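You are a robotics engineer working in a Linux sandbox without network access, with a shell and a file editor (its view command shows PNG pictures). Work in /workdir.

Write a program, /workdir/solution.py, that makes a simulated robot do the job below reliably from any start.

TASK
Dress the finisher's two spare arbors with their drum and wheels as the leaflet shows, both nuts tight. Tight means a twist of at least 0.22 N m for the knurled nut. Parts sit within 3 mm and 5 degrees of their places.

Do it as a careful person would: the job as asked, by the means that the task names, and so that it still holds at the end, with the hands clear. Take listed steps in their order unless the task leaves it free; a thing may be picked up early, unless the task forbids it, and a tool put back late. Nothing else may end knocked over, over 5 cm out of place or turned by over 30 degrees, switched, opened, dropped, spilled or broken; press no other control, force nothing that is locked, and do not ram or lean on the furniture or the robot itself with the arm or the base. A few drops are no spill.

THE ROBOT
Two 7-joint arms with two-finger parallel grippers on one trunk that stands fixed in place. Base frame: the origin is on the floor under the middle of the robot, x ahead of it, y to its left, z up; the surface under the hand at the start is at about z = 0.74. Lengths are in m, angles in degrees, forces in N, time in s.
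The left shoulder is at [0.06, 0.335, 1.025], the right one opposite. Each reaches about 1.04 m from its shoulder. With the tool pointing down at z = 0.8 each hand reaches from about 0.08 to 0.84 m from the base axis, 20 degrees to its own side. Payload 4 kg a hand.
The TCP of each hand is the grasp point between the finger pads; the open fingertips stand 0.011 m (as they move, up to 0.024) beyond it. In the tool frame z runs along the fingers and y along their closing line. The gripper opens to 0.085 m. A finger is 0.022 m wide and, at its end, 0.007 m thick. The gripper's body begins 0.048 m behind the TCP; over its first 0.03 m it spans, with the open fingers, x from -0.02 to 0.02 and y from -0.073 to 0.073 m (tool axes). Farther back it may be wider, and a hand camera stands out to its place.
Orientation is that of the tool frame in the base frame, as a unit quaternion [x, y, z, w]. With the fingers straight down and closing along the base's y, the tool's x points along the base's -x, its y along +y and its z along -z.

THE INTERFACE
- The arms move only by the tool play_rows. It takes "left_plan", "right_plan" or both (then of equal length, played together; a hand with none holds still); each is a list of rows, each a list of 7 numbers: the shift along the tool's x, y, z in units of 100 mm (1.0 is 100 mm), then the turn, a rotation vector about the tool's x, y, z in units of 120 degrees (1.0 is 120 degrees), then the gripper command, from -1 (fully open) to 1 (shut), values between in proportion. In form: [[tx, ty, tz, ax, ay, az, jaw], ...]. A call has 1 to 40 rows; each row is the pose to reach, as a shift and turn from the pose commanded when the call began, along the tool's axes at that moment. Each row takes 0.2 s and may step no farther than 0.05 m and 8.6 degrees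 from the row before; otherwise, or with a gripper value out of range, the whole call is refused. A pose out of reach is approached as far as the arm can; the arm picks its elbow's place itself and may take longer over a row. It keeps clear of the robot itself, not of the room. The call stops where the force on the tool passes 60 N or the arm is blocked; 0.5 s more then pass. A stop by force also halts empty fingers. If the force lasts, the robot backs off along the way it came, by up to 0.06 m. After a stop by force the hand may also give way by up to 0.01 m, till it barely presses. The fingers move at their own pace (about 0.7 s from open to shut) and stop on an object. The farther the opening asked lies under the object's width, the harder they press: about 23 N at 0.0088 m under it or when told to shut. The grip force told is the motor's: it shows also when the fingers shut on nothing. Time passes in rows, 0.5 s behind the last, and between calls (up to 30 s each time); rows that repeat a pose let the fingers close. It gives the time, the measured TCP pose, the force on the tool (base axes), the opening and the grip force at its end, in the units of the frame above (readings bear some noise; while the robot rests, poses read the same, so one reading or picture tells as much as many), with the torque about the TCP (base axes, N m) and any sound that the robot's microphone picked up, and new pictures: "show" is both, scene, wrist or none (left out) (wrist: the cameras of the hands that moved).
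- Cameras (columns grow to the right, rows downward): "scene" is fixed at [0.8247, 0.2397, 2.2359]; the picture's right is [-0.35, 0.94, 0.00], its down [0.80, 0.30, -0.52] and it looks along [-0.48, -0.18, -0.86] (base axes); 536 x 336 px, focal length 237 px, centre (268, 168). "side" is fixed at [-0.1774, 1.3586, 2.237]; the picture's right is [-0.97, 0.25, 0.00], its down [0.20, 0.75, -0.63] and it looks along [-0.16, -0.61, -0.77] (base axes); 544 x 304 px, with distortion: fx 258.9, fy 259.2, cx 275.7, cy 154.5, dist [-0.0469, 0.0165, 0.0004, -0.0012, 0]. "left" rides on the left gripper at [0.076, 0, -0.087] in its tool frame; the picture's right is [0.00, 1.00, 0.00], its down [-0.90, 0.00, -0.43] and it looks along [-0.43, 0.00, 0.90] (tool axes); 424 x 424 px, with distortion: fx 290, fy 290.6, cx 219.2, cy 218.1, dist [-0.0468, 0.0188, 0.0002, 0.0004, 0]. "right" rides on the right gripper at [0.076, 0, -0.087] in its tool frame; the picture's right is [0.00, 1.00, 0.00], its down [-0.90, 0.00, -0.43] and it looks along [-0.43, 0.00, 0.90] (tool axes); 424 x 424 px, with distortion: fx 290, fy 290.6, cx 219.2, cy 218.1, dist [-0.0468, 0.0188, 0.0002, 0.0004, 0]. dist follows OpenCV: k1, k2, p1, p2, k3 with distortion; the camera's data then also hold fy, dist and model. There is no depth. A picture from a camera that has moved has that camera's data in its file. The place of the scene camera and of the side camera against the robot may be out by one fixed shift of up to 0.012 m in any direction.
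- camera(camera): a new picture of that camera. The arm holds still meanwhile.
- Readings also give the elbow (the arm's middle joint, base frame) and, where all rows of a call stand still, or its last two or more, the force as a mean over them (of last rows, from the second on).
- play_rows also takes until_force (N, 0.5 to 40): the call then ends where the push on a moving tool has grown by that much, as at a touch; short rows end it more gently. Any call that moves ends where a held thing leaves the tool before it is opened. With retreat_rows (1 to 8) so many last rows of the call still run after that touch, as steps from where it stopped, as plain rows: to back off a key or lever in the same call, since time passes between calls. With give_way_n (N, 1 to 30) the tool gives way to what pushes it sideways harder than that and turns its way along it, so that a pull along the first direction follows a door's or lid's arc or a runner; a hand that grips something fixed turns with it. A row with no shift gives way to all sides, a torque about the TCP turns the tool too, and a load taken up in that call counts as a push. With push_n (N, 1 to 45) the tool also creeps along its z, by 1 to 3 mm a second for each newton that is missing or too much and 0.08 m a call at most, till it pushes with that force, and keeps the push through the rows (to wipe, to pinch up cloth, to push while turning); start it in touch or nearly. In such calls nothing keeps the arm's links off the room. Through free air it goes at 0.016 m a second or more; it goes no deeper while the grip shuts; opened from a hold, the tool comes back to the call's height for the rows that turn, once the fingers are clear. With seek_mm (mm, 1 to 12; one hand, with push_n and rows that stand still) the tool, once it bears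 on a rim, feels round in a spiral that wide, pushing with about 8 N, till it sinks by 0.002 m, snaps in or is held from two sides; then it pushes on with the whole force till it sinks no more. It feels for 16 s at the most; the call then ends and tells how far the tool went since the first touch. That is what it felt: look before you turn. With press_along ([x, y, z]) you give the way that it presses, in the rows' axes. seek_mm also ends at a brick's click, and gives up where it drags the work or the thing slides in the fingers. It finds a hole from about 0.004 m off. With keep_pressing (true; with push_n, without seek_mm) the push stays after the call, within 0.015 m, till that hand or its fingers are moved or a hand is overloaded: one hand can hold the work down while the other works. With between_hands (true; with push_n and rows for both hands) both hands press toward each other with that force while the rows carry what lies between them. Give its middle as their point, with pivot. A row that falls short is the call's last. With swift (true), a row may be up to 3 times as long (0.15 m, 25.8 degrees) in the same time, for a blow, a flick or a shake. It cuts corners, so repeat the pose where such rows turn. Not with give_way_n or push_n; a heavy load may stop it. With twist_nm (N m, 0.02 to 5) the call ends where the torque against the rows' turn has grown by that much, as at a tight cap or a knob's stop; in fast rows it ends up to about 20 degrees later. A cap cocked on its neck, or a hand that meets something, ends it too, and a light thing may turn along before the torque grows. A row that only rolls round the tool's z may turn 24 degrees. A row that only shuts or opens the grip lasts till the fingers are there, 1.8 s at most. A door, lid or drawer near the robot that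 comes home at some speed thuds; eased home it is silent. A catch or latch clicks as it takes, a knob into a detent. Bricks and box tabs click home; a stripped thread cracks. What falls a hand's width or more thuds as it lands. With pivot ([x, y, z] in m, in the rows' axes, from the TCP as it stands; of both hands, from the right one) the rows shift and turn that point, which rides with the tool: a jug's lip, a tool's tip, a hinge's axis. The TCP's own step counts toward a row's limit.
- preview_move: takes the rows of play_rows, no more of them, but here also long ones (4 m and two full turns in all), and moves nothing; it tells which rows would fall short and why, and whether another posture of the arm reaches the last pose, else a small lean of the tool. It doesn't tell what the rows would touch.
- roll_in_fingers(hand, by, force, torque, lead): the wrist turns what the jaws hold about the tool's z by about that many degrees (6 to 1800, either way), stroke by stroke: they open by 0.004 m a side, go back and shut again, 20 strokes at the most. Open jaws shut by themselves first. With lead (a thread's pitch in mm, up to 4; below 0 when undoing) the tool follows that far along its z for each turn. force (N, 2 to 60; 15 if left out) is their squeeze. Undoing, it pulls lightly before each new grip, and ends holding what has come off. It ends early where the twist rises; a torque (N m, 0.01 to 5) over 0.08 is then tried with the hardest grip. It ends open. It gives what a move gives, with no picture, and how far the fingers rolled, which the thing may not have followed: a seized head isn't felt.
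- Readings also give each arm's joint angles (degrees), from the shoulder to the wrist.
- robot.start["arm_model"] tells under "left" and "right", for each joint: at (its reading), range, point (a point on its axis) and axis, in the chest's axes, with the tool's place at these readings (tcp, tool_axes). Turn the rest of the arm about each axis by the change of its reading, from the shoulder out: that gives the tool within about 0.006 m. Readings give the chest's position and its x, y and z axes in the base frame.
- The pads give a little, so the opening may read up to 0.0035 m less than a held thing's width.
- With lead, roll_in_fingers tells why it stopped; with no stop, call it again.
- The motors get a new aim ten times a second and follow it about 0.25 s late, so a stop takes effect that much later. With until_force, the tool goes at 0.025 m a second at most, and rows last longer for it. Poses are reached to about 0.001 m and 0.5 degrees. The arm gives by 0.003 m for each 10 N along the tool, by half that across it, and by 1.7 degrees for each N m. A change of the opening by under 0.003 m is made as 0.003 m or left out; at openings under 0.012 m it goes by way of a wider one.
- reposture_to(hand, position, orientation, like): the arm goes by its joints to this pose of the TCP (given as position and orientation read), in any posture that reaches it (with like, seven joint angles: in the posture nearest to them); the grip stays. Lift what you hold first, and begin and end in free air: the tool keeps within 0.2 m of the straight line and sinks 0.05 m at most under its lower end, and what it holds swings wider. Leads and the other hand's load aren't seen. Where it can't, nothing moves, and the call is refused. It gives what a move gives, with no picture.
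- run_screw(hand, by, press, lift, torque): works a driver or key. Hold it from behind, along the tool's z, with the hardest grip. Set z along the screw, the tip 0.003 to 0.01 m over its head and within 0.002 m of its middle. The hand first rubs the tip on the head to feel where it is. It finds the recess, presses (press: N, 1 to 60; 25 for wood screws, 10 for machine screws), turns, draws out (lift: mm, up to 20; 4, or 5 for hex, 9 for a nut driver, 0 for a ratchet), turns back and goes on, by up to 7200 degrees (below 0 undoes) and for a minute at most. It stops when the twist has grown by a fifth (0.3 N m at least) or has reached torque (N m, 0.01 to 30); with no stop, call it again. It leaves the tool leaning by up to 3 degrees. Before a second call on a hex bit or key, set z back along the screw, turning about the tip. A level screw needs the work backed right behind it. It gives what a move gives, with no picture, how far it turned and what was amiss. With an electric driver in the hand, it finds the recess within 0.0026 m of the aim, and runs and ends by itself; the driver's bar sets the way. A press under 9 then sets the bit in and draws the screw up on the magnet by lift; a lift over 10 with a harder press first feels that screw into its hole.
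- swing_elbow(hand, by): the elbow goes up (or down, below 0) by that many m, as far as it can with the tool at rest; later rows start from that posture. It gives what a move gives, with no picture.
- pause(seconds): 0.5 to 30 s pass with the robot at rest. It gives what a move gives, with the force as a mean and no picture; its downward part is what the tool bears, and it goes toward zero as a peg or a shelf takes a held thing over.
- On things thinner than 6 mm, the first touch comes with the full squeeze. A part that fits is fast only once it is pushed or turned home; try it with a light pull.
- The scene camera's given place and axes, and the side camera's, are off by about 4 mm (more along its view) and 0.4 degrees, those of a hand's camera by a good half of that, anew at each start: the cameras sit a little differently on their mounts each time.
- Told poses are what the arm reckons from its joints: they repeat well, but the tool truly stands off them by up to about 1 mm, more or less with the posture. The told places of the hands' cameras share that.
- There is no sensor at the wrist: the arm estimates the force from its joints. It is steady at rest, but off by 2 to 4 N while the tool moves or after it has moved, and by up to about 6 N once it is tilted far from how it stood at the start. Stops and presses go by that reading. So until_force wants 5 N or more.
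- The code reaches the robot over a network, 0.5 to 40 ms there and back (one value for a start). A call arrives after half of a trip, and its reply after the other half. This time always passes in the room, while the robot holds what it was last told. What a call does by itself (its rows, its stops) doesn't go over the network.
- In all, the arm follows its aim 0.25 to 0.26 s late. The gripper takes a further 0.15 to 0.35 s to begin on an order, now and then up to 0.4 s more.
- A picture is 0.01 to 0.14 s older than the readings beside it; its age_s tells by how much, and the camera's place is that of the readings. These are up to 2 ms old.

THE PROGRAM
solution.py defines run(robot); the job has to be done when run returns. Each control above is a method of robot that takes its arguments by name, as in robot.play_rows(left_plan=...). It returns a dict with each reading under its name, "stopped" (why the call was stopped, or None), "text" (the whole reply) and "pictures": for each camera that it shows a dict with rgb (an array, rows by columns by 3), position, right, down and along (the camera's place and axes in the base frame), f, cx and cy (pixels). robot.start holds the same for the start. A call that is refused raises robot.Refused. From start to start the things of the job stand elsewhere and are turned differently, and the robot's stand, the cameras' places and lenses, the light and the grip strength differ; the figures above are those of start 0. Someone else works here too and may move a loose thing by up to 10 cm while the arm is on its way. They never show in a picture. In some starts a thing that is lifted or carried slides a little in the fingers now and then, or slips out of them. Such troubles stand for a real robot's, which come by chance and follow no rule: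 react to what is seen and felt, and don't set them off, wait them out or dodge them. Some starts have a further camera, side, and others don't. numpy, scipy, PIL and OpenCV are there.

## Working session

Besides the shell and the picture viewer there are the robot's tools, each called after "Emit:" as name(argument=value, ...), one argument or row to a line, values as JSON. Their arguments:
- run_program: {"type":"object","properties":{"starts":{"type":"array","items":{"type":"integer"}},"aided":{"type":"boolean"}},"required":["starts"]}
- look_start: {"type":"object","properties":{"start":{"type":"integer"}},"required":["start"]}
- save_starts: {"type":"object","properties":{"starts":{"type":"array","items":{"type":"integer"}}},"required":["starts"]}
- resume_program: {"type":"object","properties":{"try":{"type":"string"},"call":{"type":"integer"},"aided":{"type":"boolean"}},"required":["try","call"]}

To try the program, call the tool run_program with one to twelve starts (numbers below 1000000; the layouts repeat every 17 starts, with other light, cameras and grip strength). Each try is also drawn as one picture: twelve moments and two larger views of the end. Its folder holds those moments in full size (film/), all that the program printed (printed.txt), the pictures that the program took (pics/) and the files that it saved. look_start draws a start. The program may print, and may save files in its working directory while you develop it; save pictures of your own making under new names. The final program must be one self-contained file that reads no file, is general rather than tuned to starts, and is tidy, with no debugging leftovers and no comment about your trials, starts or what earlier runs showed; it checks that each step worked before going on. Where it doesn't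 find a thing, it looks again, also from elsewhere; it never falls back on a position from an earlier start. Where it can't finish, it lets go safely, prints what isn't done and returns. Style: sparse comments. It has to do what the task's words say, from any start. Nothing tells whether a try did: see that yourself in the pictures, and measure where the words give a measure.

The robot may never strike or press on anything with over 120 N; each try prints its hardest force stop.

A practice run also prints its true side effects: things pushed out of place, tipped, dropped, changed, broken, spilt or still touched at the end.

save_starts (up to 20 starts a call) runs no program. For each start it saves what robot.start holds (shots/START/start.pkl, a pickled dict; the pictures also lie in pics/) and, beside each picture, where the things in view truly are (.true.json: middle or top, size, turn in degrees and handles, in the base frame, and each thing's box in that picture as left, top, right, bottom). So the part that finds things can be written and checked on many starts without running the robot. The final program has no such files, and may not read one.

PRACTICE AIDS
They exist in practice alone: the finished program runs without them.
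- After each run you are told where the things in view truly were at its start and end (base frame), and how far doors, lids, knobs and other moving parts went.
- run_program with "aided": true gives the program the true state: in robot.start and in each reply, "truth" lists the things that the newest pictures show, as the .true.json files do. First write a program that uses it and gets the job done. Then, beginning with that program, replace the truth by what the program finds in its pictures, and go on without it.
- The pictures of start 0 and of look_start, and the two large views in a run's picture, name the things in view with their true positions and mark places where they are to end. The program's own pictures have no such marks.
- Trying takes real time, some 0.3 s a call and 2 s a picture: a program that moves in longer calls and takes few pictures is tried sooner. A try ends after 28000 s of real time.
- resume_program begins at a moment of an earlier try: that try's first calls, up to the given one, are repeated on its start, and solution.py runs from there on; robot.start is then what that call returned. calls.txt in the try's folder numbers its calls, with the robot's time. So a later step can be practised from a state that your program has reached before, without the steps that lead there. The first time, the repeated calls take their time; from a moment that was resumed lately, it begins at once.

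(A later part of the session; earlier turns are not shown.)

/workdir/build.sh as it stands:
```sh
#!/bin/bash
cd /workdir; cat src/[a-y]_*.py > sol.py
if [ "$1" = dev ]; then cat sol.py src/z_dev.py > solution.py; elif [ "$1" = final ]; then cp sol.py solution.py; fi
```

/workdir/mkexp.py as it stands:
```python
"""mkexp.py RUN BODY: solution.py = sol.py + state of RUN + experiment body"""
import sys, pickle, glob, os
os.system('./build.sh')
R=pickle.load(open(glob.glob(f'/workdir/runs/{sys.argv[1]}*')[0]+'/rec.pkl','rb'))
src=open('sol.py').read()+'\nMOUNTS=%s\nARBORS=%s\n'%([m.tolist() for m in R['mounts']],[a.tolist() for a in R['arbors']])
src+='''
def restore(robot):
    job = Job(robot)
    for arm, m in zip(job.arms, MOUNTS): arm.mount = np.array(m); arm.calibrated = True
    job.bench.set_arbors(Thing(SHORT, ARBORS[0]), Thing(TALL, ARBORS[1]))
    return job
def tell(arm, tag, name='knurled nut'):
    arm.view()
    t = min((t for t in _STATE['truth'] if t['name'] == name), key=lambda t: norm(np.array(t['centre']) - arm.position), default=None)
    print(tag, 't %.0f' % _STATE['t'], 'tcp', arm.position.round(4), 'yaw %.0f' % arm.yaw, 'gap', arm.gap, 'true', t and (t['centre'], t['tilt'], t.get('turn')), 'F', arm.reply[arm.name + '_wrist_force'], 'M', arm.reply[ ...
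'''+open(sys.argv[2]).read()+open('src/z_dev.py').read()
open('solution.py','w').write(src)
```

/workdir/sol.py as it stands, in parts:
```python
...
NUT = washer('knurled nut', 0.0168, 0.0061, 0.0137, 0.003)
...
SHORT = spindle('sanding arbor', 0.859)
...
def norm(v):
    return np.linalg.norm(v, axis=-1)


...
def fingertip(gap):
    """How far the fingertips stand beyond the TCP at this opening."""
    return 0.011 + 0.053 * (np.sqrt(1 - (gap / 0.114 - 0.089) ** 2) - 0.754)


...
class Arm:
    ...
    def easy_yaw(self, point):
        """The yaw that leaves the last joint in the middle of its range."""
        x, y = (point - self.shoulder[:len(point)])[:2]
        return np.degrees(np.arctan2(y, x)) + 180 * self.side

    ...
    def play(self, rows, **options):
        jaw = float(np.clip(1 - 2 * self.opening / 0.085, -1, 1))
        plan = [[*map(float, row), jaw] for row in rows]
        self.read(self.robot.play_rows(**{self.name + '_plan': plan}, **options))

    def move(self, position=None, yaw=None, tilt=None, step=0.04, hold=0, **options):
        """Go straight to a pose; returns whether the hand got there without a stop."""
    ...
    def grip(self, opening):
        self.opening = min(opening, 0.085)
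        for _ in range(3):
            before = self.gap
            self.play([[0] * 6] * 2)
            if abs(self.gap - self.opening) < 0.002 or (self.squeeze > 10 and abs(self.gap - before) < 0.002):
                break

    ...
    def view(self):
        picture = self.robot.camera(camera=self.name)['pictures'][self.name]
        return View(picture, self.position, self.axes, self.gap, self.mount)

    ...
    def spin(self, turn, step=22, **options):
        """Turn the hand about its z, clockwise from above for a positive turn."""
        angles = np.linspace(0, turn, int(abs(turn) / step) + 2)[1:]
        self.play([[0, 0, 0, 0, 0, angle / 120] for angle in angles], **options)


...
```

Emit:
resume_program(
  try="019_start41",
  call=135,
)

```text
start 41: the program ran to its end; ended at 325 s after 75 calls; force stops 0; side effects: none; picture: runs/021_start41/film.png
truly, at the start (base frame, m): steel flange middle [0.703, 0.085, 0.76], turned -100.0 degrees; rubber drum middle [0.474, -0.153, 0.765], turned 2.0 degrees; sanding sleeve middle [0.407, 0.091, 0.765], turned 160.0 degrees; steel flange middle [0.687, -0.004, 0.76], turned -100.0 degrees; steel flange middle [0.671, -0.092, 0.76], turned -100.0 degrees; brush wheel middle [0.504, -0.389, 0.757], turned -131.0 degrees; brass spacer middle [0.673, 0.159, 0.747], turned -79.0 degrees; felt wheel middle [0.731, -0.379, 0.756], turned 10.0 degrees; steel flange middle [0.655, -0.181, 0.76], turned -100.0 degrees; knurled nut middle [0.812, 0.188, 0.747], turned -67.0 degrees; knurled nut middle [0.572, 0.094, 0.747], turned 116.0 degrees; heel block middle [0.56, 0.32, 0.763], turned -90.0 degrees; brass keeper middle [0.7, 0.31, 0.759], turned -90.0 degrees
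truly, at the end (base frame, m): steel flange middle [0.703, 0.085, 0.76], turned -100.0 degrees; rubber drum middle [0.554, -0.034, 0.809], turned -20.0 degrees; sanding sleeve middle [0.408, 0.092, 0.765], turned 160.0 degrees; steel flange middle [0.687, -0.004, 0.76], turned -100.0 degrees; brush wheel middle [0.504, -0.389, 0.757], turned -131.0 degrees; felt wheel middle [0.731, -0.379, 0.756], turned 10.0 degrees; heel block middle [0.56, 0.32, 0.763], turned -90.0 degrees; flange board middle [0.679, -0.048, 0.748], turned -100.0 degrees
0.0545  0.0557 4.0 |  0.0557 4.1 |  0.0557 4.4 |  0.0557 3.8 |
0.054  0.0552 8.7 |  0.0557 2.3 |  0.0545 0.9 |  0.0545 0.9 |
0.0535  0.0545 0.8 |  0.0545 0.7 |  0.0545 0.2 |  0.0545 0.2 |
0.053  0.0536 0.1 |  0.0536 0.2 |  0.0536 0.0 |  0.0536 0.1 |
0.0525  0.0536 2.1 |  0.0536 2.4 |  0.0536 2.7 |  0.0536 2.4 |
0.052  0.0531 3.6 |  0.0531 3.9 |  0.0531 4.0 |  0.0531 3.5 |
0.0515  0.0531 3.9 |  0.0531 6.8 |  0.0531 6.4 |  0.0531 6.0 |
0.051  0.0529 7.6 |  0.0531 8.2 |  0.0531 8.2 |  0.0531 8.0 |
0.05  0.0529 13.9 |  0.0529 13.2 |  0.0529 13.9 |  0.0529 14.1 |
0.049  0.0524 19.0 |  0.0524 19.5 |  0.0524 19.6 |  0.0524 19.4 |
0.048  0.0524 25.0 |  0.0524 24.9 |  0.0524 25.1 |  0.0524 24.9 |
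0.054  0.0545 0.0 |  0.0545 0.0 |  0.0545 0.1 |  0.0545 0.0 |
0.052  0.0531 3.7 |  0.0529 3.3 |  0.0529 3.7 |  0.0529 4.1 |
0.054  0.0545 0.1 |  0.0545 0.1 |  0.0545 0.2 |  0.0545 0.1 |
0.052  0.0529 1.6 |  0.0529 0.9 |  0.0529 1.3 |  0.0529 1.5 |
t 325 calls 75 cpu 1
```

```bash
cd /workdir && cat > exp2.py <<'EOF'
def run(robot):
    job = restore(robot)
    arm = job.worker
    arm.opening = 0.072
    arm.view()
    for o in (0.055, 0.0545, 0.053, 0.050, 0.046):
        arm.opening = o
        out = []
        for k in range(3):
            arm.play([[0] * 6] * 2)
            out.append((arm.gap, arm.squeeze, arm.reply.get('heard') or ''))
        print(o, *[' %.4f %.1f %s|' % x for x in out])
        arm.view()
        arm.grip(0.072)
        arm.view()
    robot.pause(seconds=20)
    arm.view()
    arm.opening = 0.0545
    for k in range(3):
        arm.play([[0] * 6] * 2); print(arm.gap, arm.squeeze)
EOF
python mkexp.py 019_start41 exp2.py
```

```text
(no output)
```

Emit:
resume_program(
  try="019_start41",
  call=135,
)

```text
start 41: the program ran to its end; ended at 286 s after 36 calls; force stops 0; side effects: none; picture: runs/022_start41/film.png
truly, at the start (base frame, m): steel flange middle [0.703, 0.085, 0.76], turned -100.0 degrees; rubber drum middle [0.474, -0.153, 0.765], turned 2.0 degrees; sanding sleeve middle [0.407, 0.091, 0.765], turned 160.0 degrees; steel flange middle [0.687, -0.004, 0.76], turned -100.0 degrees; steel flange middle [0.671, -0.092, 0.76], turned -100.0 degrees; brush wheel middle [0.504, -0.389, 0.757], turned -131.0 degrees; brass spacer middle [0.673, 0.159, 0.747], turned -79.0 degrees; felt wheel middle [0.731, -0.379, 0.756], turned 10.0 degrees; steel flange middle [0.655, -0.181, 0.76], turned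 -100.0 degrees; knurled nut middle [0.812, 0.188, 0.747], turned -67.0 degrees; knurled nut middle [0.572, 0.094, 0.747], turned 116.0 degrees; heel block middle [0.56, 0.32, 0.763], turned -90.0 degrees; brass keeper middle [0.7, 0.31, 0.759], turned -90.0 degrees
truly, at the end (base frame, m): steel flange middle [0.703, 0.085, 0.76], turned -100.0 degrees; rubber drum middle [0.554, -0.034, 0.809], turned -20.0 degrees; sanding sleeve middle [0.408, 0.092, 0.765], turned 160.0 degrees; steel flange middle [0.687, -0.004, 0.76], turned -100.0 degrees; brush wheel middle [0.504, -0.389, 0.757], turned -131.0 degrees; felt wheel middle [0.731, -0.379, 0.756], turned 10.0 degrees; heel block middle [0.56, 0.32, 0.763], turned -90.0 degrees; flange board middle [0.679, -0.048, 0.748], turned -100.0 degrees
0.055  0.0557 1.4 |  0.0557 1.4 |  0.0557 1.7 |
0.0545  0.0557 3.0 |  0.0557 3.1 |  0.0557 3.5 |
0.053  0.0552 10.3 |  0.0552 10.1 |  0.0552 10.8 |
0.05  0.0547 25.3 |  0.0547 24.8 |  0.0547 24.3 |
0.046  0.0520 35.1 |  0.0520 26.4 |  0.0520 26.8 |
0.0552 0.0
0.0552 0.1
0.0552 0.1
t 286 calls 36 cpu 1
```

```bash
cd /workdir && ls runs/022_start41/pics | head -40; cat mont.py; python mont.py v/sl.png 4 1 $(ls runs/022_start41/pics/*right.png | tail -12)
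```

```text
163_right.json
163_right.png
164_right.json
164_right.png
168_right.json
168_right.png
170_right.json
170_right.png
174_right.json
174_right.png
176_right.json
176_right.png
181_right.json
181_right.png
183_right.json
183_right.png
187_right.json
187_right.png
189_right.json
189_right.png
193_right.json
193_right.png
195_right.json
195_right.png
198_right.json
198_right.png
import sys,cv2,numpy as np
def mont(ims,cols,scale=1.0,labels=None):
    h=max(i.shape[0] for i in ims); w=max(i.shape[1] for i in ims)
    rows=(len(ims)+cols-1)//cols
    M=np.zeros((rows*h,cols*w,3),np.uint8)
    for k,i in enumerate(ims):
        r,c=divmod(k,cols); M[r*h:r*h+i.shape[0],c*w:c*w+i.shape[1]]=i
    if scale!=1: M=cv2.resize(M,None,fx=scale,fy=scale,interpolation=cv2.INTER_CUBIC if scale>1 else cv2.INTER_AREA)
    if labels:
        for k,l in enumerate(labels):
            r,c=divmod(k,cols); cv2.putText(M,str(l),(int(c*w*scale)+4,int(r*h*scale)+16),cv2.FONT_HERSHEY_SIMPLEX,0.5,(0,255,255),1)
    return M
if __name__=='__main__':
    out=sys.argv[1]; cols=int(sys.argv[2]); sc=float(sys.argv[3])
    fs=sys.argv[4:]
    cv2.imwrite(out,mont([cv2.imread(f) for f in fs],cols,sc,[f[-26:] for f in fs]))
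```

View /workdir/v/sl.png

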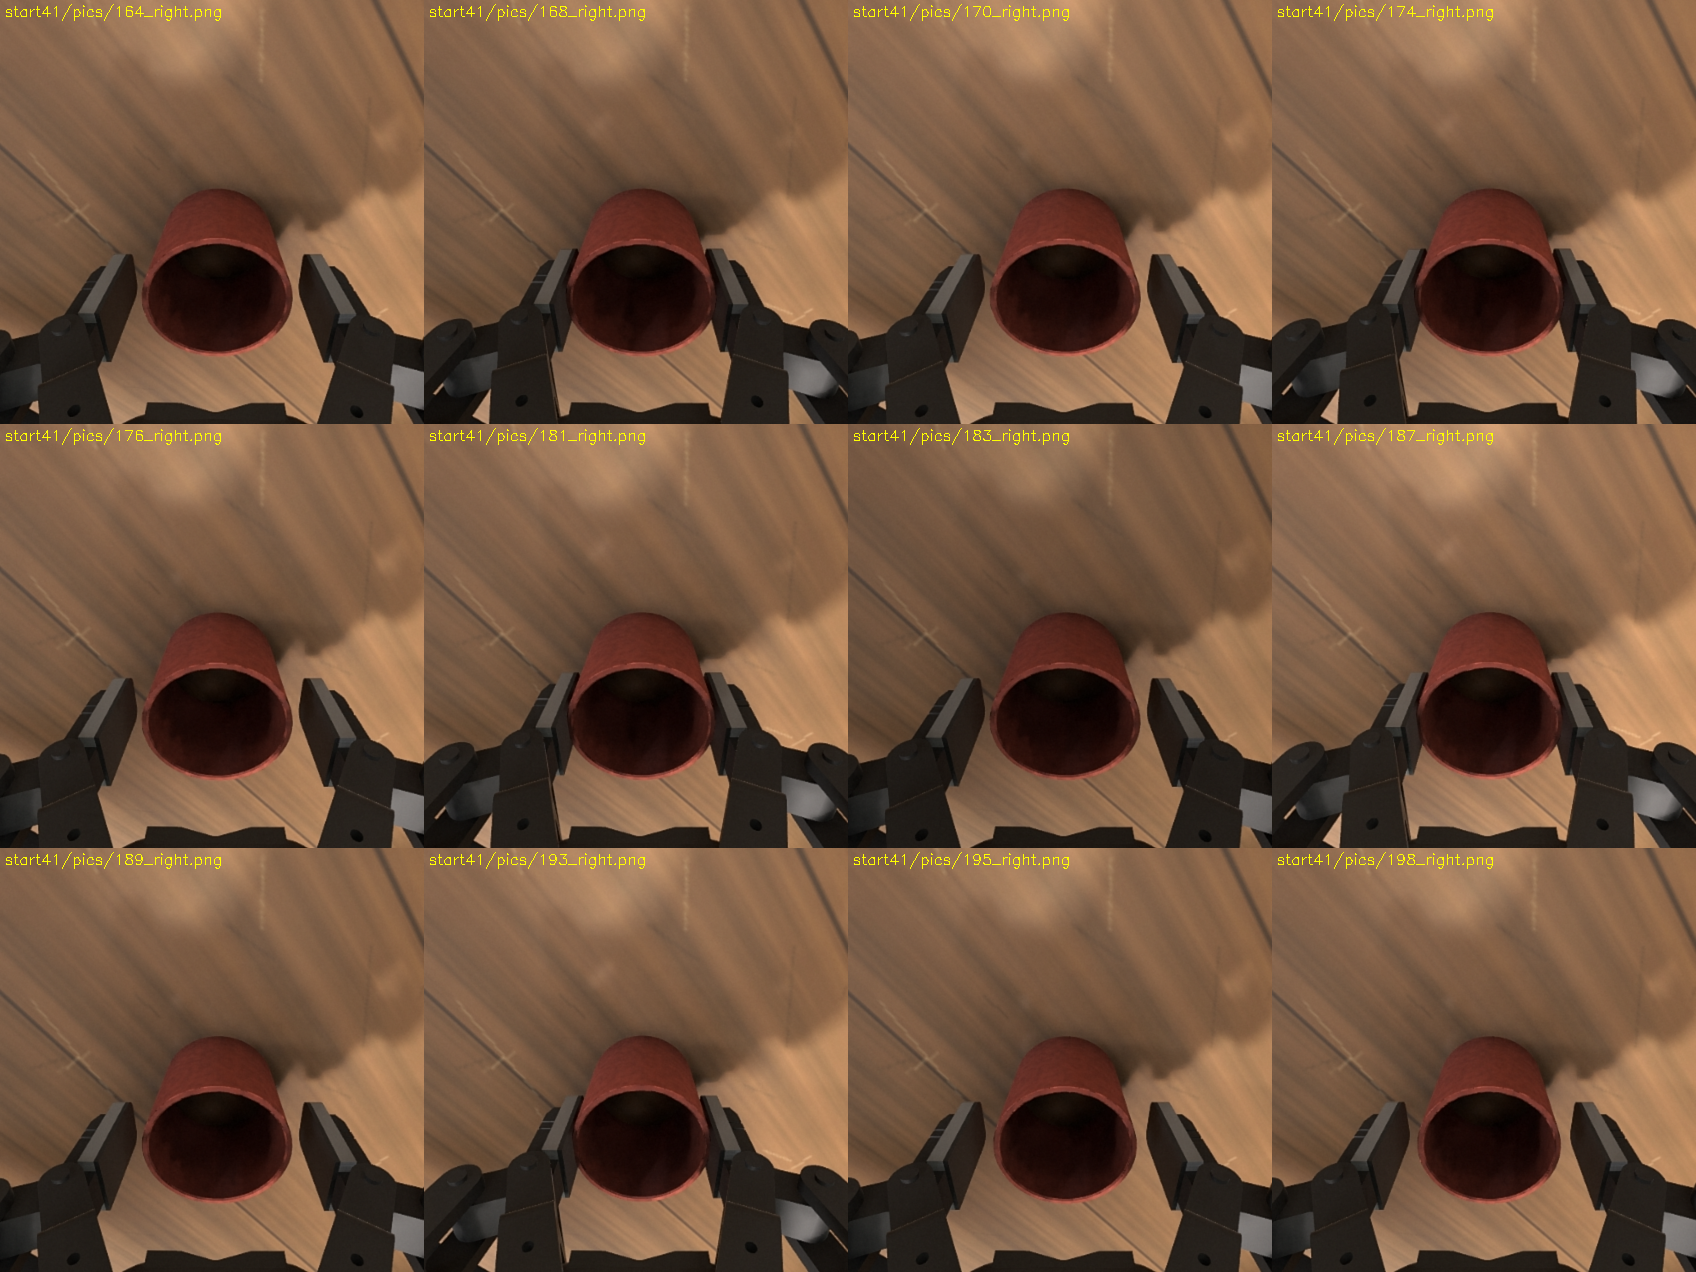

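```bash
cd /workdir; grep -A3 "fetch sanding" runs/019_start45/log.txt runs/018_start35/log.txt runs/018_start38/log.txt | cut -c1-120; cat > exp2.py <<'EOF'
def run(robot):
    job = restore(robot)
    arm = job.worker
    for o in np.arange(0.0585, 0.0515, -0.0005):
        arm.opening = o
        out = []
        for k in range(4):
            arm.play([[0] * 6] * 2)
            out.append((arm.gap, arm.squeeze, arm.reply['t']))
        print('%.4f' % o, *[' %.4f %.1f (%.1f)|' % x for x in out])
        arm.grip(0.070)
EOF
python mkexp.py 019_start41 exp2.py
```

```text
runs/019_start45/log.txt:  179 #109 fetch sanding sleeve [0.5361 0.1913 0.7400] 0 left 163 0 0.0483
runs/019_start45/log.txt-  207 #123 track 0.78 [-0.9 -0.4 0.0]
runs/019_start45/log.txt-  213 #127 pregrasp 0.52 [-1.1 1.3 0.0]
runs/019_start45/log.txt-  217 #130 put down [0.4150 -0.0400 0.7400] 0 0 1.04
runs/019_start45/log.txt:  229 #137 fetch sanding sleeve [0.4150 -0.0400 0.7400] 0 right -140 0 0.0532
runs/019_start45/log.txt-  236 #141 track 0.76 [-0.0 1.6 0.0]
runs/019_start45/log.txt-  242 #145 pregrasp 0.76 [0.0387 0.0267 0.0000]
runs/019_start45/log.txt-  250 #152 load 0.72 [-0.5 -0.5 19.6] -0.1 err 0.3 0.8 1.2 tilt 0
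--
runs/018_start35/log.txt:  256 #155 fetch sanding sleeve [0.4520 0.0474 0.7400] 0 right -136 0 0.0278
runs/018_start35/log.txt-  261 #159 track 0.82 [3.8 0.1 0.0]
runs/018_start35/log.txt-  266 #162 pregrasp 0.62 [0.1 -0.5 0.0]
runs/018_start35/log.txt-  274 #169 load 0.74 [-0.2 0.2 18.3] -0.6 err 1.0 -0.4 1.8 tilt 0
--
runs/018_start38/log.txt:  314 #186 fetch sanding sleeve [0.5819 0.2055 0.7400] 0 left 166 0 0.0469
runs/018_start38/log.txt-  315 #187 elbow [0.3489, -0.218, 1.31] 0.07168
runs/018_start38/log.txt-  317 #188 ! swin None {'right hand out of reach, approached as f': 'row 1'}
runs/018_start38/log.txt-  317 #188 elbow [0.313, -0.1781, 1.324] 0.01837 right hand out of reach, approached as far as 
--
runs/018_start38/log.txt:  348 #207 fetch sanding sleeve [0.4100 -0.0600 0.7400] 0 right -142 0 0.0522
runs/018_start38/log.txt-  355 #211 track 0.78 [1.2 0.9 0.0]
runs/018_start38/log.txt-  361 #215 pregrasp 0.67 [-0.2 -0.5 0.0]
runs/018_start38/log.txt-  369 #222 load 0.74 [0.5 0.1 19.0] -0.5 err 0.6 -0.4 0.6 tilt 0
```

Emit:
resume_program(
  try="019_start41",
  call=62,
)

```text
start 41: the program ran to its end; ended at 212 s after 75 calls; force stops 0; side effects: none; picture: runs/023_start41/film.png
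truly, at the start (base frame, m): steel flange middle [0.703, 0.085, 0.76], turned -100.0 degrees; rubber drum middle [0.474, -0.153, 0.765], turned 2.0 degrees; sanding sleeve middle [0.407, 0.091, 0.765], turned 160.0 degrees; steel flange middle [0.687, -0.004, 0.76], turned -100.0 degrees; steel flange middle [0.671, -0.092, 0.76], turned -100.0 degrees; brush wheel middle [0.504, -0.389, 0.757], turned -131.0 degrees; brass spacer middle [0.673, 0.159, 0.747], turned -79.0 degrees; felt wheel middle [0.731, -0.379, 0.756], turned 10.0 degrees; steel flange middle [0.655, -0.181, 0.76], turned -100.0 degrees; knurled nut middle [0.812, 0.188, 0.747], turned -67.0 degrees; knurled nut middle [0.572, 0.094, 0.747], turned 116.0 degrees; heel block middle [0.56, 0.32, 0.763], turned -90.0 degrees; brass keeper middle [0.7, 0.31, 0.759], turned -90.0 degrees
truly, at the end (base frame, m): steel flange middle [0.703, 0.085, 0.76], turned -100.0 degrees; rubber drum middle [0.474, -0.153, 0.765], turned 2.0 degrees; sanding sleeve middle [0.407, 0.091, 0.765], turned 160.0 degrees; steel flange middle [0.687, -0.004, 0.76], turned -100.0 degrees; steel flange middle [0.671, -0.092, 0.76], turned -100.0 degrees; brush wheel middle [0.504, -0.389, 0.757], turned -131.0 degrees; brass spacer middle [0.673, 0.159, 0.747], turned -79.0 degrees; felt wheel middle [0.731, -0.379, 0.756], turned 10.0 degrees; steel flange middle [0.655, -0.181, 0.76], turned -101.0 degrees; knurled nut middle [0.812, 0.188, 0.747], turned -67.0 degrees; knurled nut middle [0.572, 0.094, 0.747], turned 116.0 degrees; flange board middle [0.679, -0.048, 0.748], turned -100.0 degrees; leaflet middle [0.881, -0.086, 0.873], turned -94.0 degrees; heel block middle [0.56, 0.32, 0.763], turned -90.0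 degrees
0.0585  0.0584 0.0 (128.0)|  0.0584 0.0 (129.0)|  0.0584 0.1 (129.9)|  0.0584 0.1 (130.8)|
0.0580  0.0584 0.0 (133.5)|  0.0584 0.1 (134.4)|  0.0584 0.1 (135.4)|  0.0584 0.2 (136.3)|
0.0575  0.0573 0.0 (139.2)|  0.0573 0.1 (140.1)|  0.0573 0.0 (141.0)|  0.0573 0.2 (142.0)|
0.0570  0.0573 0.1 (144.6)|  0.0573 0.1 (145.6)|  0.0573 0.0 (146.5)|  0.0573 0.1 (147.4)|
0.0565  0.0573 0.0 (150.1)|  0.0573 0.1 (151.0)|  0.0573 0.0 (151.9)|  0.0573 0.0 (152.9)|
0.0560  0.0564 0.1 (155.6)|  0.0564 0.0 (156.5)|  0.0564 0.1 (157.4)|  0.0564 0.0 (158.3)|
0.0555  0.0559 2.7 (161.0)|  0.0559 3.4 (161.9)|  0.0559 3.3 (162.9)|  0.0559 3.2 (163.8)|
0.0550  0.0559 4.8 (166.5)|  0.0559 4.5 (167.4)|  0.0559 4.5 (168.3)|  0.0559 4.3 (169.3)|
0.0545  0.0559 17.2 (172.3)|  0.0559 16.6 (173.3)|  0.0559 17.3 (174.2)|  0.0559 17.5 (175.2)|
0.0540  0.0559 17.4 (177.8)|  0.0559 17.6 (178.8)|  0.0559 17.7 (179.7)|  0.0559 17.5 (180.6)|
0.0535  0.0559 17.5 (183.5)|  0.0559 17.4 (184.4)|  0.0559 17.6 (185.3)|  0.0559 17.4 (186.3)|
0.0530  0.0559 17.5 (189.4)|  0.0559 17.0 (190.4)|  0.0559 17.2 (191.3)|  0.0559 17.5 (192.2)|
0.0525  0.0559 21.8 (195.6)|  0.0559 21.2 (196.5)|  0.0559 21.5 (197.5)|  0.0559 21.6 (198.4)|
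0.0520  0.0559 21.6 (201.6)|  0.0559 21.7 (202.5)|  0.0559 22.2 (203.4)|  0.0559 22.4 (204.4)|
0.0515  0.0559 26.1 (207.4)|  0.0559 26.5 (208.4)|  0.0559 26.1 (209.3)|  0.0559 26.1 (210.2)|
t 212 calls 75 cpu 0
```

```bash
cd /workdir && cat > exp2.py <<'EOF'
def run(robot):
    job = restore(robot)
    arm = job.worker
    for o in (0.0525, 0.0525, 0.0523, 0.052, 0.052, 0.0515, 0.0515, 0.053, 0.053, 0.051, 0.051, 0.0535, 0.0535, 0.055):
        arm.opening = o
        out = []
        for k in range(3):
            arm.play([[0] * 6] * 2)
            out.append((arm.gap, arm.squeeze))
        print('%.4f' % o, *[' %.4f %.1f |' % x for x in out])
        arm.grip(0.072)
EOF
python mkexp.py 019_start41 exp2.py
```

```text
(no output)
```

Emit:
resume_program(
  try="019_start41",
  call=135,
)

```text
start 41: the program ran to its end; ended at 305 s after 56 calls; force stops 0; side effects: none; picture: runs/024_start41/film.png
truly, at the start (base frame, m): steel flange middle [0.703, 0.085, 0.76], turned -100.0 degrees; rubber drum middle [0.474, -0.153, 0.765], turned 2.0 degrees; sanding sleeve middle [0.407, 0.091, 0.765], turned 160.0 degrees; steel flange middle [0.687, -0.004, 0.76], turned -100.0 degrees; steel flange middle [0.671, -0.092, 0.76], turned -100.0 degrees; brush wheel middle [0.504, -0.389, 0.757], turned -131.0 degrees; brass spacer middle [0.673, 0.159, 0.747], turned -79.0 degrees; felt wheel middle [0.731, -0.379, 0.756], turned 10.0 degrees; steel flange middle [0.655, -0.181, 0.76], turned -100.0 degrees; knurled nut middle [0.812, 0.188, 0.747], turned -67.0 degrees; knurled nut middle [0.572, 0.094, 0.747], turned 116.0 degrees; heel block middle [0.56, 0.32, 0.763], turned -90.0 degrees; brass keeper middle [0.7, 0.31, 0.759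], turned -90.0 degrees
truly, at the end (base frame, m): steel flange middle [0.703, 0.085, 0.76], turned -100.0 degrees; rubber drum middle [0.554, -0.034, 0.809], turned -20.0 degrees; sanding sleeve middle [0.408, 0.091, 0.765], turned 159.0 degrees; steel flange middle [0.687, -0.004, 0.76], turned -100.0 degrees; brush wheel middle [0.504, -0.389, 0.757], turned -131.0 degrees; felt wheel middle [0.731, -0.379, 0.756], turned 10.0 degrees; heel block middle [0.56, 0.32, 0.763], turned -90.0 degrees; flange board middle [0.679, -0.048, 0.748], turned -100.0 degrees
0.0525  0.0552 11.9 |  0.0552 12.0 |  0.0552 12.3 |
0.0525  0.0552 12.4 |  0.0552 12.2 |  0.0552 11.9 |
0.0523  0.0552 11.5 |  0.0552 12.0 |  0.0552 12.0 |
0.0520  0.0547 14.1 |  0.0547 14.3 |  0.0547 13.3 |
0.0520  0.0547 14.4 |  0.0547 15.0 |  0.0547 15.3 |
0.0515  0.0547 18.1 |  0.0547 17.4 |  0.0547 18.0 |
0.0515  0.0547 15.8 |  0.0547 16.6 |  0.0547 16.3 |
0.0530  0.0552 7.9 |  0.0552 8.2 |  0.0552 7.8 |
0.0530  0.0552 8.6 |  0.0552 8.6 |  0.0552 8.0 |
0.0510  0.0547 19.8 |  0.0547 19.3 |  0.0547 19.8 |
0.0510  0.0547 20.0 |  0.0547 20.0 |  0.0547 20.2 |
0.0535  0.0552 9.5 |  0.0552 9.4 |  0.0552 9.7 |
0.0535  0.0557 6.1 |  0.0557 6.0 |  0.0557 5.5 |
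0.0550  0.0557 1.7 |  0.0557 2.2 |  0.0557 2.2 |
t 305 calls 56 cpu 0
```

Emit:
resume_program(
  try="019_start45",
  call=145,
)

```text
start 45: the program ran to its end; ended at 310 s after 56 calls; force stops 0; side effects: none; picture: runs/025_start45/film.png
truly, at the start (base frame, m): steel flange middle [0.659, 0.044, 0.76], turned -76.0 degrees; rubber drum middle [0.5, 0.039, 0.765], turned -149.0 degrees; sanding sleeve middle [0.535, 0.191, 0.765], turned 76.0 degrees; steel flange middle [0.681, -0.043, 0.76], turned -76.0 degrees; steel flange middle [0.703, -0.131, 0.76], turned -76.0 degrees; brush wheel middle [0.497, -0.407, 0.757], turned -96.0 degrees; brass spacer middle [0.785, 0.189, 0.747], turned 71.0 degrees; felt wheel middle [0.666, -0.453, 0.756], turned 57.0 degrees; steel flange middle [0.725, -0.218, 0.76], turned -76.0 degrees; knurled nut middle [0.681, 0.206, 0.747], turned 45.0 degrees; knurled nut middle [0.611, 0.127, 0.747], turned -132.0 degrees; heel block middle [0.56, 0.32, 0.763], turned -90.0 degrees; brass keeper middle [0.7, 0.31, 0.759], turned -90.0 degrees
truly, at the end (base frame, m): steel flange middle [0.555, -0.166, 0.78], turned -105.0 degrees; rubber drum middle [0.555, -0.034, 0.809], turned -160.0 degrees; sanding sleeve middle [0.415, -0.039, 0.765], turned 47.0 degrees; steel flange middle [0.555, -0.034, 0.78], turned -169.0 degrees; steel flange middle [0.703, -0.131, 0.76], turned -76.0 degrees; brush wheel middle [0.497, -0.407, 0.757], turned -96.0 degrees; brass spacer middle [0.785, 0.189, 0.747], turned 71.0 degrees; felt wheel middle [0.666, -0.453, 0.756], turned 57.0 degrees; steel flange middle [0.725, -0.218, 0.76], turned -76.0 degrees; knurled nut middle [0.681, 0.206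, 0.747], turned 45.0 degrees; knurled nut middle [0.611, 0.127, 0.747], turned -132.0 degrees; flange board middle [0.692, -0.087, 0.748], turned -76.0 degrees; heel block middle [0.56, 0.32, 0.763], turned -90.0 degrees; brass keeper middle [0.7, 0.31, 0.759], turned -90.0 degrees
0.0525  0.0552 6.2 |  0.0552 6.2 |  0.0552 6.0 |
0.0525  0.0552 6.6 |  0.0552 6.3 |  0.0552 5.4 |
0.0523  0.0552 7.6 |  0.0552 7.6 |  0.0552 7.7 |
0.0520  0.0552 8.4 |  0.0552 8.2 |  0.0552 8.1 |
0.0520  0.0552 8.5 |  0.0552 8.1 |  0.0552 8.0 |
0.0515  0.0552 8.0 |  0.0552 8.1 |  0.0552 8.1 |
0.0515  0.0552 8.6 |  0.0552 8.2 |  0.0552 8.0 |
0.0530  0.0552 5.7 |  0.0552 6.2 |  0.0552 5.6 |
0.0530  0.0552 4.5 |  0.0552 4.5 |  0.0552 3.9 |
0.0510  0.0547 9.8 |  0.0547 9.7 |  0.0547 10.1 |
0.0510  0.0547 9.7 |  0.0547 10.5 |  0.0547 10.2 |
0.0535  0.0552 3.4 |  0.0552 3.4 |  0.0552 3.0 |
0.0535  0.0552 5.6 |  0.0552 5.2 |  0.0552 5.6 |
0.0550  0.0557 1.9 |  0.0557 1.3 |  0.0557 1.4 |
t 310 calls 56 cpu 1
```

Emit:
resume_program(
  try="018_start35",
  call=162,
)

```text
start 35: the program ran to its end; ended at 329 s after 56 calls; force stops 0; side effects: none; picture: runs/026_start35/film.png
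truly, at the start (base frame, m): steel flange middle [0.655, 0.129, 0.76], turned -81.0 degrees; rubber drum middle [0.428, 0.186, 0.765], turned 145.0 degrees; sanding sleeve middle [0.455, 0.047, 0.765], turned -56.0 degrees; steel flange middle [0.669, 0.04, 0.76], turned -81.0 degrees; steel flange middle [0.683, -0.049, 0.76], turned -81.0 degrees; brush wheel middle [0.404, -0.176, 0.757], turned 146.0 degrees; brass spacer middle [0.502, 0.272, 0.747], turned -112.0 degrees; felt wheel middle [0.646, -0.337, 0.756], turned -11.0 degrees; steel flange middle [0.697, -0.138, 0.76], turned -81.0 degrees; knurled nut middle [0.781, 0.261, 0.747], turned -87.0 degrees; knurled nut middle [0.701, 0.287, 0.747], turned -92.0 degrees; flange board middle [0.676, -0.005, 0.748], turned -81.0 degrees
truly, at the end (base frame, m): steel flange middle [0.35, 0.1, 0.744], turned -55.0 degrees; rubber drum middle [0.555, 0.066, 0.809], turned 89.0 degrees; sanding sleeve middle [0.455, 0.047, 0.765], turned -56.0 degrees; steel flange middle [0.354, -0.03, 0.744], turned -116.0 degrees; steel flange middle [0.555, 0.066, 0.78], turned -166.0 degrees; brush wheel middle [0.404, -0.176, 0.757], turned 146.0 degrees; brass spacer middle [0.502, 0.272, 0.747], turned -112.0 degrees; felt wheel middle [0.646, -0.337, 0.756], turned -11.0 degrees; steel flange middle [0.555, -0.066, 0.78], turned -101.0 degrees; knurled nut middle [0.781, 0.261, 0.747], turned -87.0 degrees; knurled nut middle [0.701, 0.287, 0.747], turned -92.0 degrees; flange board middle [0.676, -0.005, 0.748], turned -81.0 degrees; heel block middle [0.56, 0.42, 0.763], turned -90.0 degrees; leaflet middle [0.884, -0.005, 0.873], turned -90.0 degrees; thumb nut middle [0.665, 0.46, 0.753], turned -90.0 degrees
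0.0525  0.0543 4.6 |  0.0543 4.7 |  0.0543 4.8 |
0.0525  0.0543 4.7 |  0.0543 4.5 |  0.0543 4.8 |
0.0523  0.0543 4.3 |  0.0543 4.3 |  0.0543 4.5 |
0.0520  0.0543 4.7 |  0.0543 4.9 |  0.0543 4.2 |
0.0520  0.0543 4.5 |  0.0543 4.5 |  0.0543 4.3 |
0.0515  0.0543 6.8 |  0.0543 6.7 |  0.0543 6.7 |
0.0515  0.0543 6.6 |  0.0543 7.1 |  0.0543 6.7 |
0.0530  0.0547 3.4 |  0.0547 3.2 |  0.0547 3.0 |
0.0530  0.0547 2.3 |  0.0547 2.4 |  0.0547 2.7 |
0.0510  0.0543 6.2 |  0.0543 6.4 |  0.0543 6.6 |
0.0510  0.0543 6.6 |  0.0543 7.2 |  0.0543 6.7 |
0.0535  0.0547 3.6 |  0.0547 3.4 |  0.0547 3.8 |
0.0535  0.0547 2.5 |  0.0547 2.1 |  0.0547 2.2 |
0.0550  0.0555 0.0 |  0.0555 0.1 |  0.0555 0.1 |
t 329 calls 56 cpu 1
```

```bash
cd /workdir; for r in 019_start45 019_start44 019_start46 015_start36 019_start47 019_start43; do echo $r; grep -E " (last|roll) " runs/$r/log.txt | awk '{ if ($3=="roll") printf "\n roll %s :", $5; else printf " %s", $6 }'; echo; done
```

```text
019_start45
 twist
 roll -0.21 : 0.06 -0.02 -0.24 0.33 0.31 0.27 0.01 twist
 roll -0.23 : 0.3 0.1 0.17 0.1 -0.19 0.37 0.16
019_start44
 twist
 roll -0.02 : -0.16 0.42 0.68 0.6 0.27 0.25 -0.06 twist
 roll 0.15 : 0.74 0.47 0.14 -0.01 -0.19 0.73 0.38
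019_start46
 twist
 roll 0.04 : 0.5 0.2 0.02 0.84 0.95 0.61 0.4 twist
 roll 0.04 : 0.85 0.72 0.39 0.16 -0.05 0.92 0.69
015_start36
 twist
 roll -0.04 : 0.48 0.33 0.09 -0.22 0.16 0.2 0.26 twist
 roll -0.02 : 0.24 0.1 -0.01 -0.04 0.42 0.23 0.07
019_start47
 twist
 roll -0.07 : 0.04 0.01 0 0.49 0.41 0.34 0.19 twist
 roll 0.09 : 0.52 0.54 0.18 0.27 -0.01 0.58 0.34
019_start43
 twist
 roll -0.2 : 0.32 0.02 -0.11 0.43 0.56 0.31 0.21 twist
 roll -0.05 : 0.49 0.3 0.3 0.1 -0.32 0.53 0.39
```

```bash
cd /workdir && grep -n " roll " runs/019_start45/log.txt runs/019_start46/log.txt runs/019_start43/log.txt | grep -v twist | cut -c1-100; grep roll_in runs/019_start45/calls.txt runs/019_start46/calls.txt; cat > exp3.py <<'EOF'
def run(robot):
    job = restore(robot)
    arm = job.worker
    def yaw():
        arm.view()
        t = min((t for t in _STATE['truth'] if t['name'] == 'knurled nut'), key=lambda t: norm(np.array(t['centre']) - arm.position))
        return '%.0f' % t['yaw']
    arbor = job.bench.arbors[SHORT]
    easy = arm.easy_yaw(arbor.xy)
    print('after roll', yaw(), arm.reply['right_moment'][2])
    for y in (30, 10):
        arm.grip(NUT.grip_width + 0.014)
        arm.spin(arm.yaw - easy - y)
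        arm.move((*arbor.xy, 0.842 + NUT.grip_height + fingertip(NUT.grip_width)), easy + y, 0, step=0.015, hold=1)
        print('open', arm.reply['right_moment'][2], yaw())
        arm.grip(NUT.grip_width - 0.012)
        print('grip', arm.reply['right_moment'][2], yaw(), arm.gap)
        out = []
        for _ in range(16):
            arm.spin(5, step=5)
            out.append('%.2f/%.1f/%s' % (arm.reply['right_moment'][2], arm.gap * 1000, yaw()))
        print(*out)
    arm.grip(NUT.grip_width + 0.014)
    print('open', arm.reply['right_moment'][2], yaw())
EOF
python mkexp.py 019_start45 exp3.py
```

```text
runs/019_start45/log.txt:89:  739 #413 roll 269 -0.21 0.0476
runs/019_start45/log.txt:123: 1032 #541 roll 304 -0.23 0.0513
runs/019_start46/log.txt:85:  715 #405 roll 269 0.04 0.0496
runs/019_start46/log.txt:115:  974 #517 roll 301 0.04 0.0508
runs/019_start43/log.txt:83:  717 #394 roll 269 -0.2 0.0475
runs/019_start43/log.txt:110:  969 #504 roll 297 -0.05 0.0508
runs/019_start45/calls.txt:413 739.0 s roll_in_fingers
runs/019_start45/calls.txt:541 1031.8 s roll_in_fingers
runs/019_start46/calls.txt:405 715.0 s roll_in_fingers
runs/019_start46/calls.txt:517 974.0 s roll_in_fingers
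```

Emit:
resume_program(
  try="019_start45",
  call=413,
  aided=true,
)

```text
start 45: the program ran to its end; ended at 792 s after 81 calls; force stops 2, the hardest at 67 N; side effects: none; picture: runs/027_start45/film.png
truly, at the start (base frame, m): steel flange middle [0.659, 0.044, 0.76], turned -76.0 degrees; rubber drum middle [0.5, 0.039, 0.765], turned -149.0 degrees; sanding sleeve middle [0.535, 0.191, 0.765], turned 76.0 degrees; steel flange middle [0.681, -0.043, 0.76], turned -76.0 degrees; steel flange middle [0.703, -0.131, 0.76], turned -76.0 degrees; brush wheel middle [0.497, -0.407, 0.757], turned -96.0 degrees; brass spacer middle [0.785, 0.189, 0.747], turned 71.0 degrees; felt wheel middle [0.666, -0.453, 0.756], turned 57.0 degrees; steel flange middle [0.725, -0.218, 0.76], turned -76.0 degrees; knurled nut middle [0.681, 0.206, 0.747], turned 45.0 degrees; knurled nut middle [0.611, 0.127, 0.747], turned -132.0 degrees; heel block middle [0.56, 0.32, 0.763], turned -90.0 degrees; brass keeper middle [0.7, 0.31, 0.759], turned -90.0 degrees
truly, at the end (base frame, m): rubber drum middle [0.555, -0.034, 0.809], turned 134.0 degrees; sanding sleeve middle [0.555, -0.034, 0.809], turned -69.0 degrees; steel flange middle [0.555, -0.034, 0.78], turned 126.0 degrees; steel flange middle [0.555, -0.034, 0.838], turned 130.0 degrees; brush wheel middle [0.555, -0.166, 0.801], turned -85.0 degrees; felt wheel middle [0.555, -0.166, 0.834], turned 67.0 degrees; knurled nut middle [0.555, -0.034, 0.849], turned 141.0 degrees; flange board middle [0.692, -0.087, 0.748], turned -76.0 degrees; leaflet middle [0.881, -0.11, 0.873], turned -90.0 degrees; heel block middle [0.56, 0.32, 0.763], turned -90.0 degrees
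after roll 143 -0.16
open -0.07 143
grip -0.14 143 0.0336
-0.15/34.0/143 0.07/34.0/143 -0.02/33.6/143 -0.11/33.1/143 -0.32/32.4/143 -0.13/31.5/143 0.38/32.0/143 0.10/32.9/143 0.08/33.6/142 0.25/34.0/142 0.06/34.0/142 -0.06/33.6/142 -0.06/33.1/142 -0.06/32.9/142 0.10/31.5/142 0.22/32.0/142
open -0.04 142
grip -0.16 142 0.0331
-0.11/32.9/142 -0.16/31.5/142 0.52/32.0/142 0.09/32.9/142 0.20/33.1/141 0.04/33.6/141 0.08/34.0/141 0.11/34.0/141 -0.20/33.6/141 -0.11/32.9/141 -0.17/32.0/141 0.27/31.5/141 0.18/32.4/141 0.19/33.1/141 -0.08/33.6/141 0.08/34.0/141
open -0.09 141
t 792 calls 81 cpu 1
```

```bash
cd /workdir; grep -E " on | ! |LOST|hunt|empty|bump" runs/019_start45/log.txt | cut -c1-150; ls runs/027_start45 runs/027_start45/film; cat runs/027_start45/log.txt | head
```

```text
  107 #61 on flange 0.88 [0.2660 0.0476 -1.2029] 0.3 err -0.3 0.7 -1.2 tilt 0
  143 #85 on flange 0.89 [0.1 0.3 -2.4] 0.5 err -0.4 1.0 -2.4 tilt 0
  179 #109 on rubber drum 0.85 [0.2 -0.0 -1.3] 0 err -0.4 0.7 -1.0 tilt 0
  266 #161 on sanding sleeve 0.82 [0.1725 -0.4144 -0.5109] 0.4 err -0.2 0.3 -0.7 tilt 0
  305 #185 on brush wheel 0.8 [0.1 -0.1 -1.7] 0 err -0.4 0.6 -1.7 tilt 0
  326 #197 ! play the held thing left the tool; the commanded pose is now the  
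  326 #198 LOST brass spacer [0.7677 0.1919 0.8278]
  333 #205 hunt brass spacer [0.7593 0.1589 0.7400] 0 0.95
  403 #248 on brass spacer 0.74 [-0.2 0.4 -1.8] 0.5 err -0.7 1.1 -1.8 tilt 180
  439 #272 on felt wheel 0.91 [0.2315 0.0539 -1.1962] 0.1 err -0.3 0.7 -1.2 tilt 0
  473 #296 on flange 0.85 [-0.5509 0.2113 -1.1400] 0.6 err -1.1 0.9 -1.1 tilt 0
  510 #321 on flange 0.72 [-0.0264 0.3679 -0.5781] 1.1 err -0.5 1.1 -0.6 tilt 0
  573 #359 ! play it sank and bears again, or is held from two sides; the comm 
  582 #365 on knurled nut 0.63 [-0.0 -0.2 10.2] 0.6 err -0.6 0.4 0.0 tilt 0
  739 #413 ! roll the twist at the wrist rose to the torque asked for 
  761 #431 on knurled nut 0.69 [0.4 -0.1 -0.1] 0.4 err -0.3 0.5 -0.2 tilt 0
  784 #444 ! play the held thing left the tool; the commanded pose is now the  
  785 #445 LOST knurled nut [0.6810 0.2071 0.8568]
  791 #451 hunt knurled nut [0.6817 0.2055 0.7486] 2 0.73 err -1.1 0.5 8.5 tilt 0
  876 #493 on knurled nut 0.64 [0.1 0.1 10.7] 0.7 err -0.4 0.7 -0.5 tilt 0
 1032 #541 ! roll the twist at the wrist rose to the torque asked for 
 1054 #559 on knurled nut 0.7 [0.3078 -0.1174 0.7019] 1.1 err -0.3 0.6 -0.4 tilt 0
runs/027_start45:
calls.txt
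film
film.png
log.txt
pics
printed.txt
rec.pkl
solution.py

runs/027_start45/film:
00_242s.png
01_271s.png
02_300s.png
03_333s.png
04_372s.png
05_415s.png
06_463s.png
07_518s.png
08_576s.png
09_639s.png
10_747s.png
11_792s.png
```

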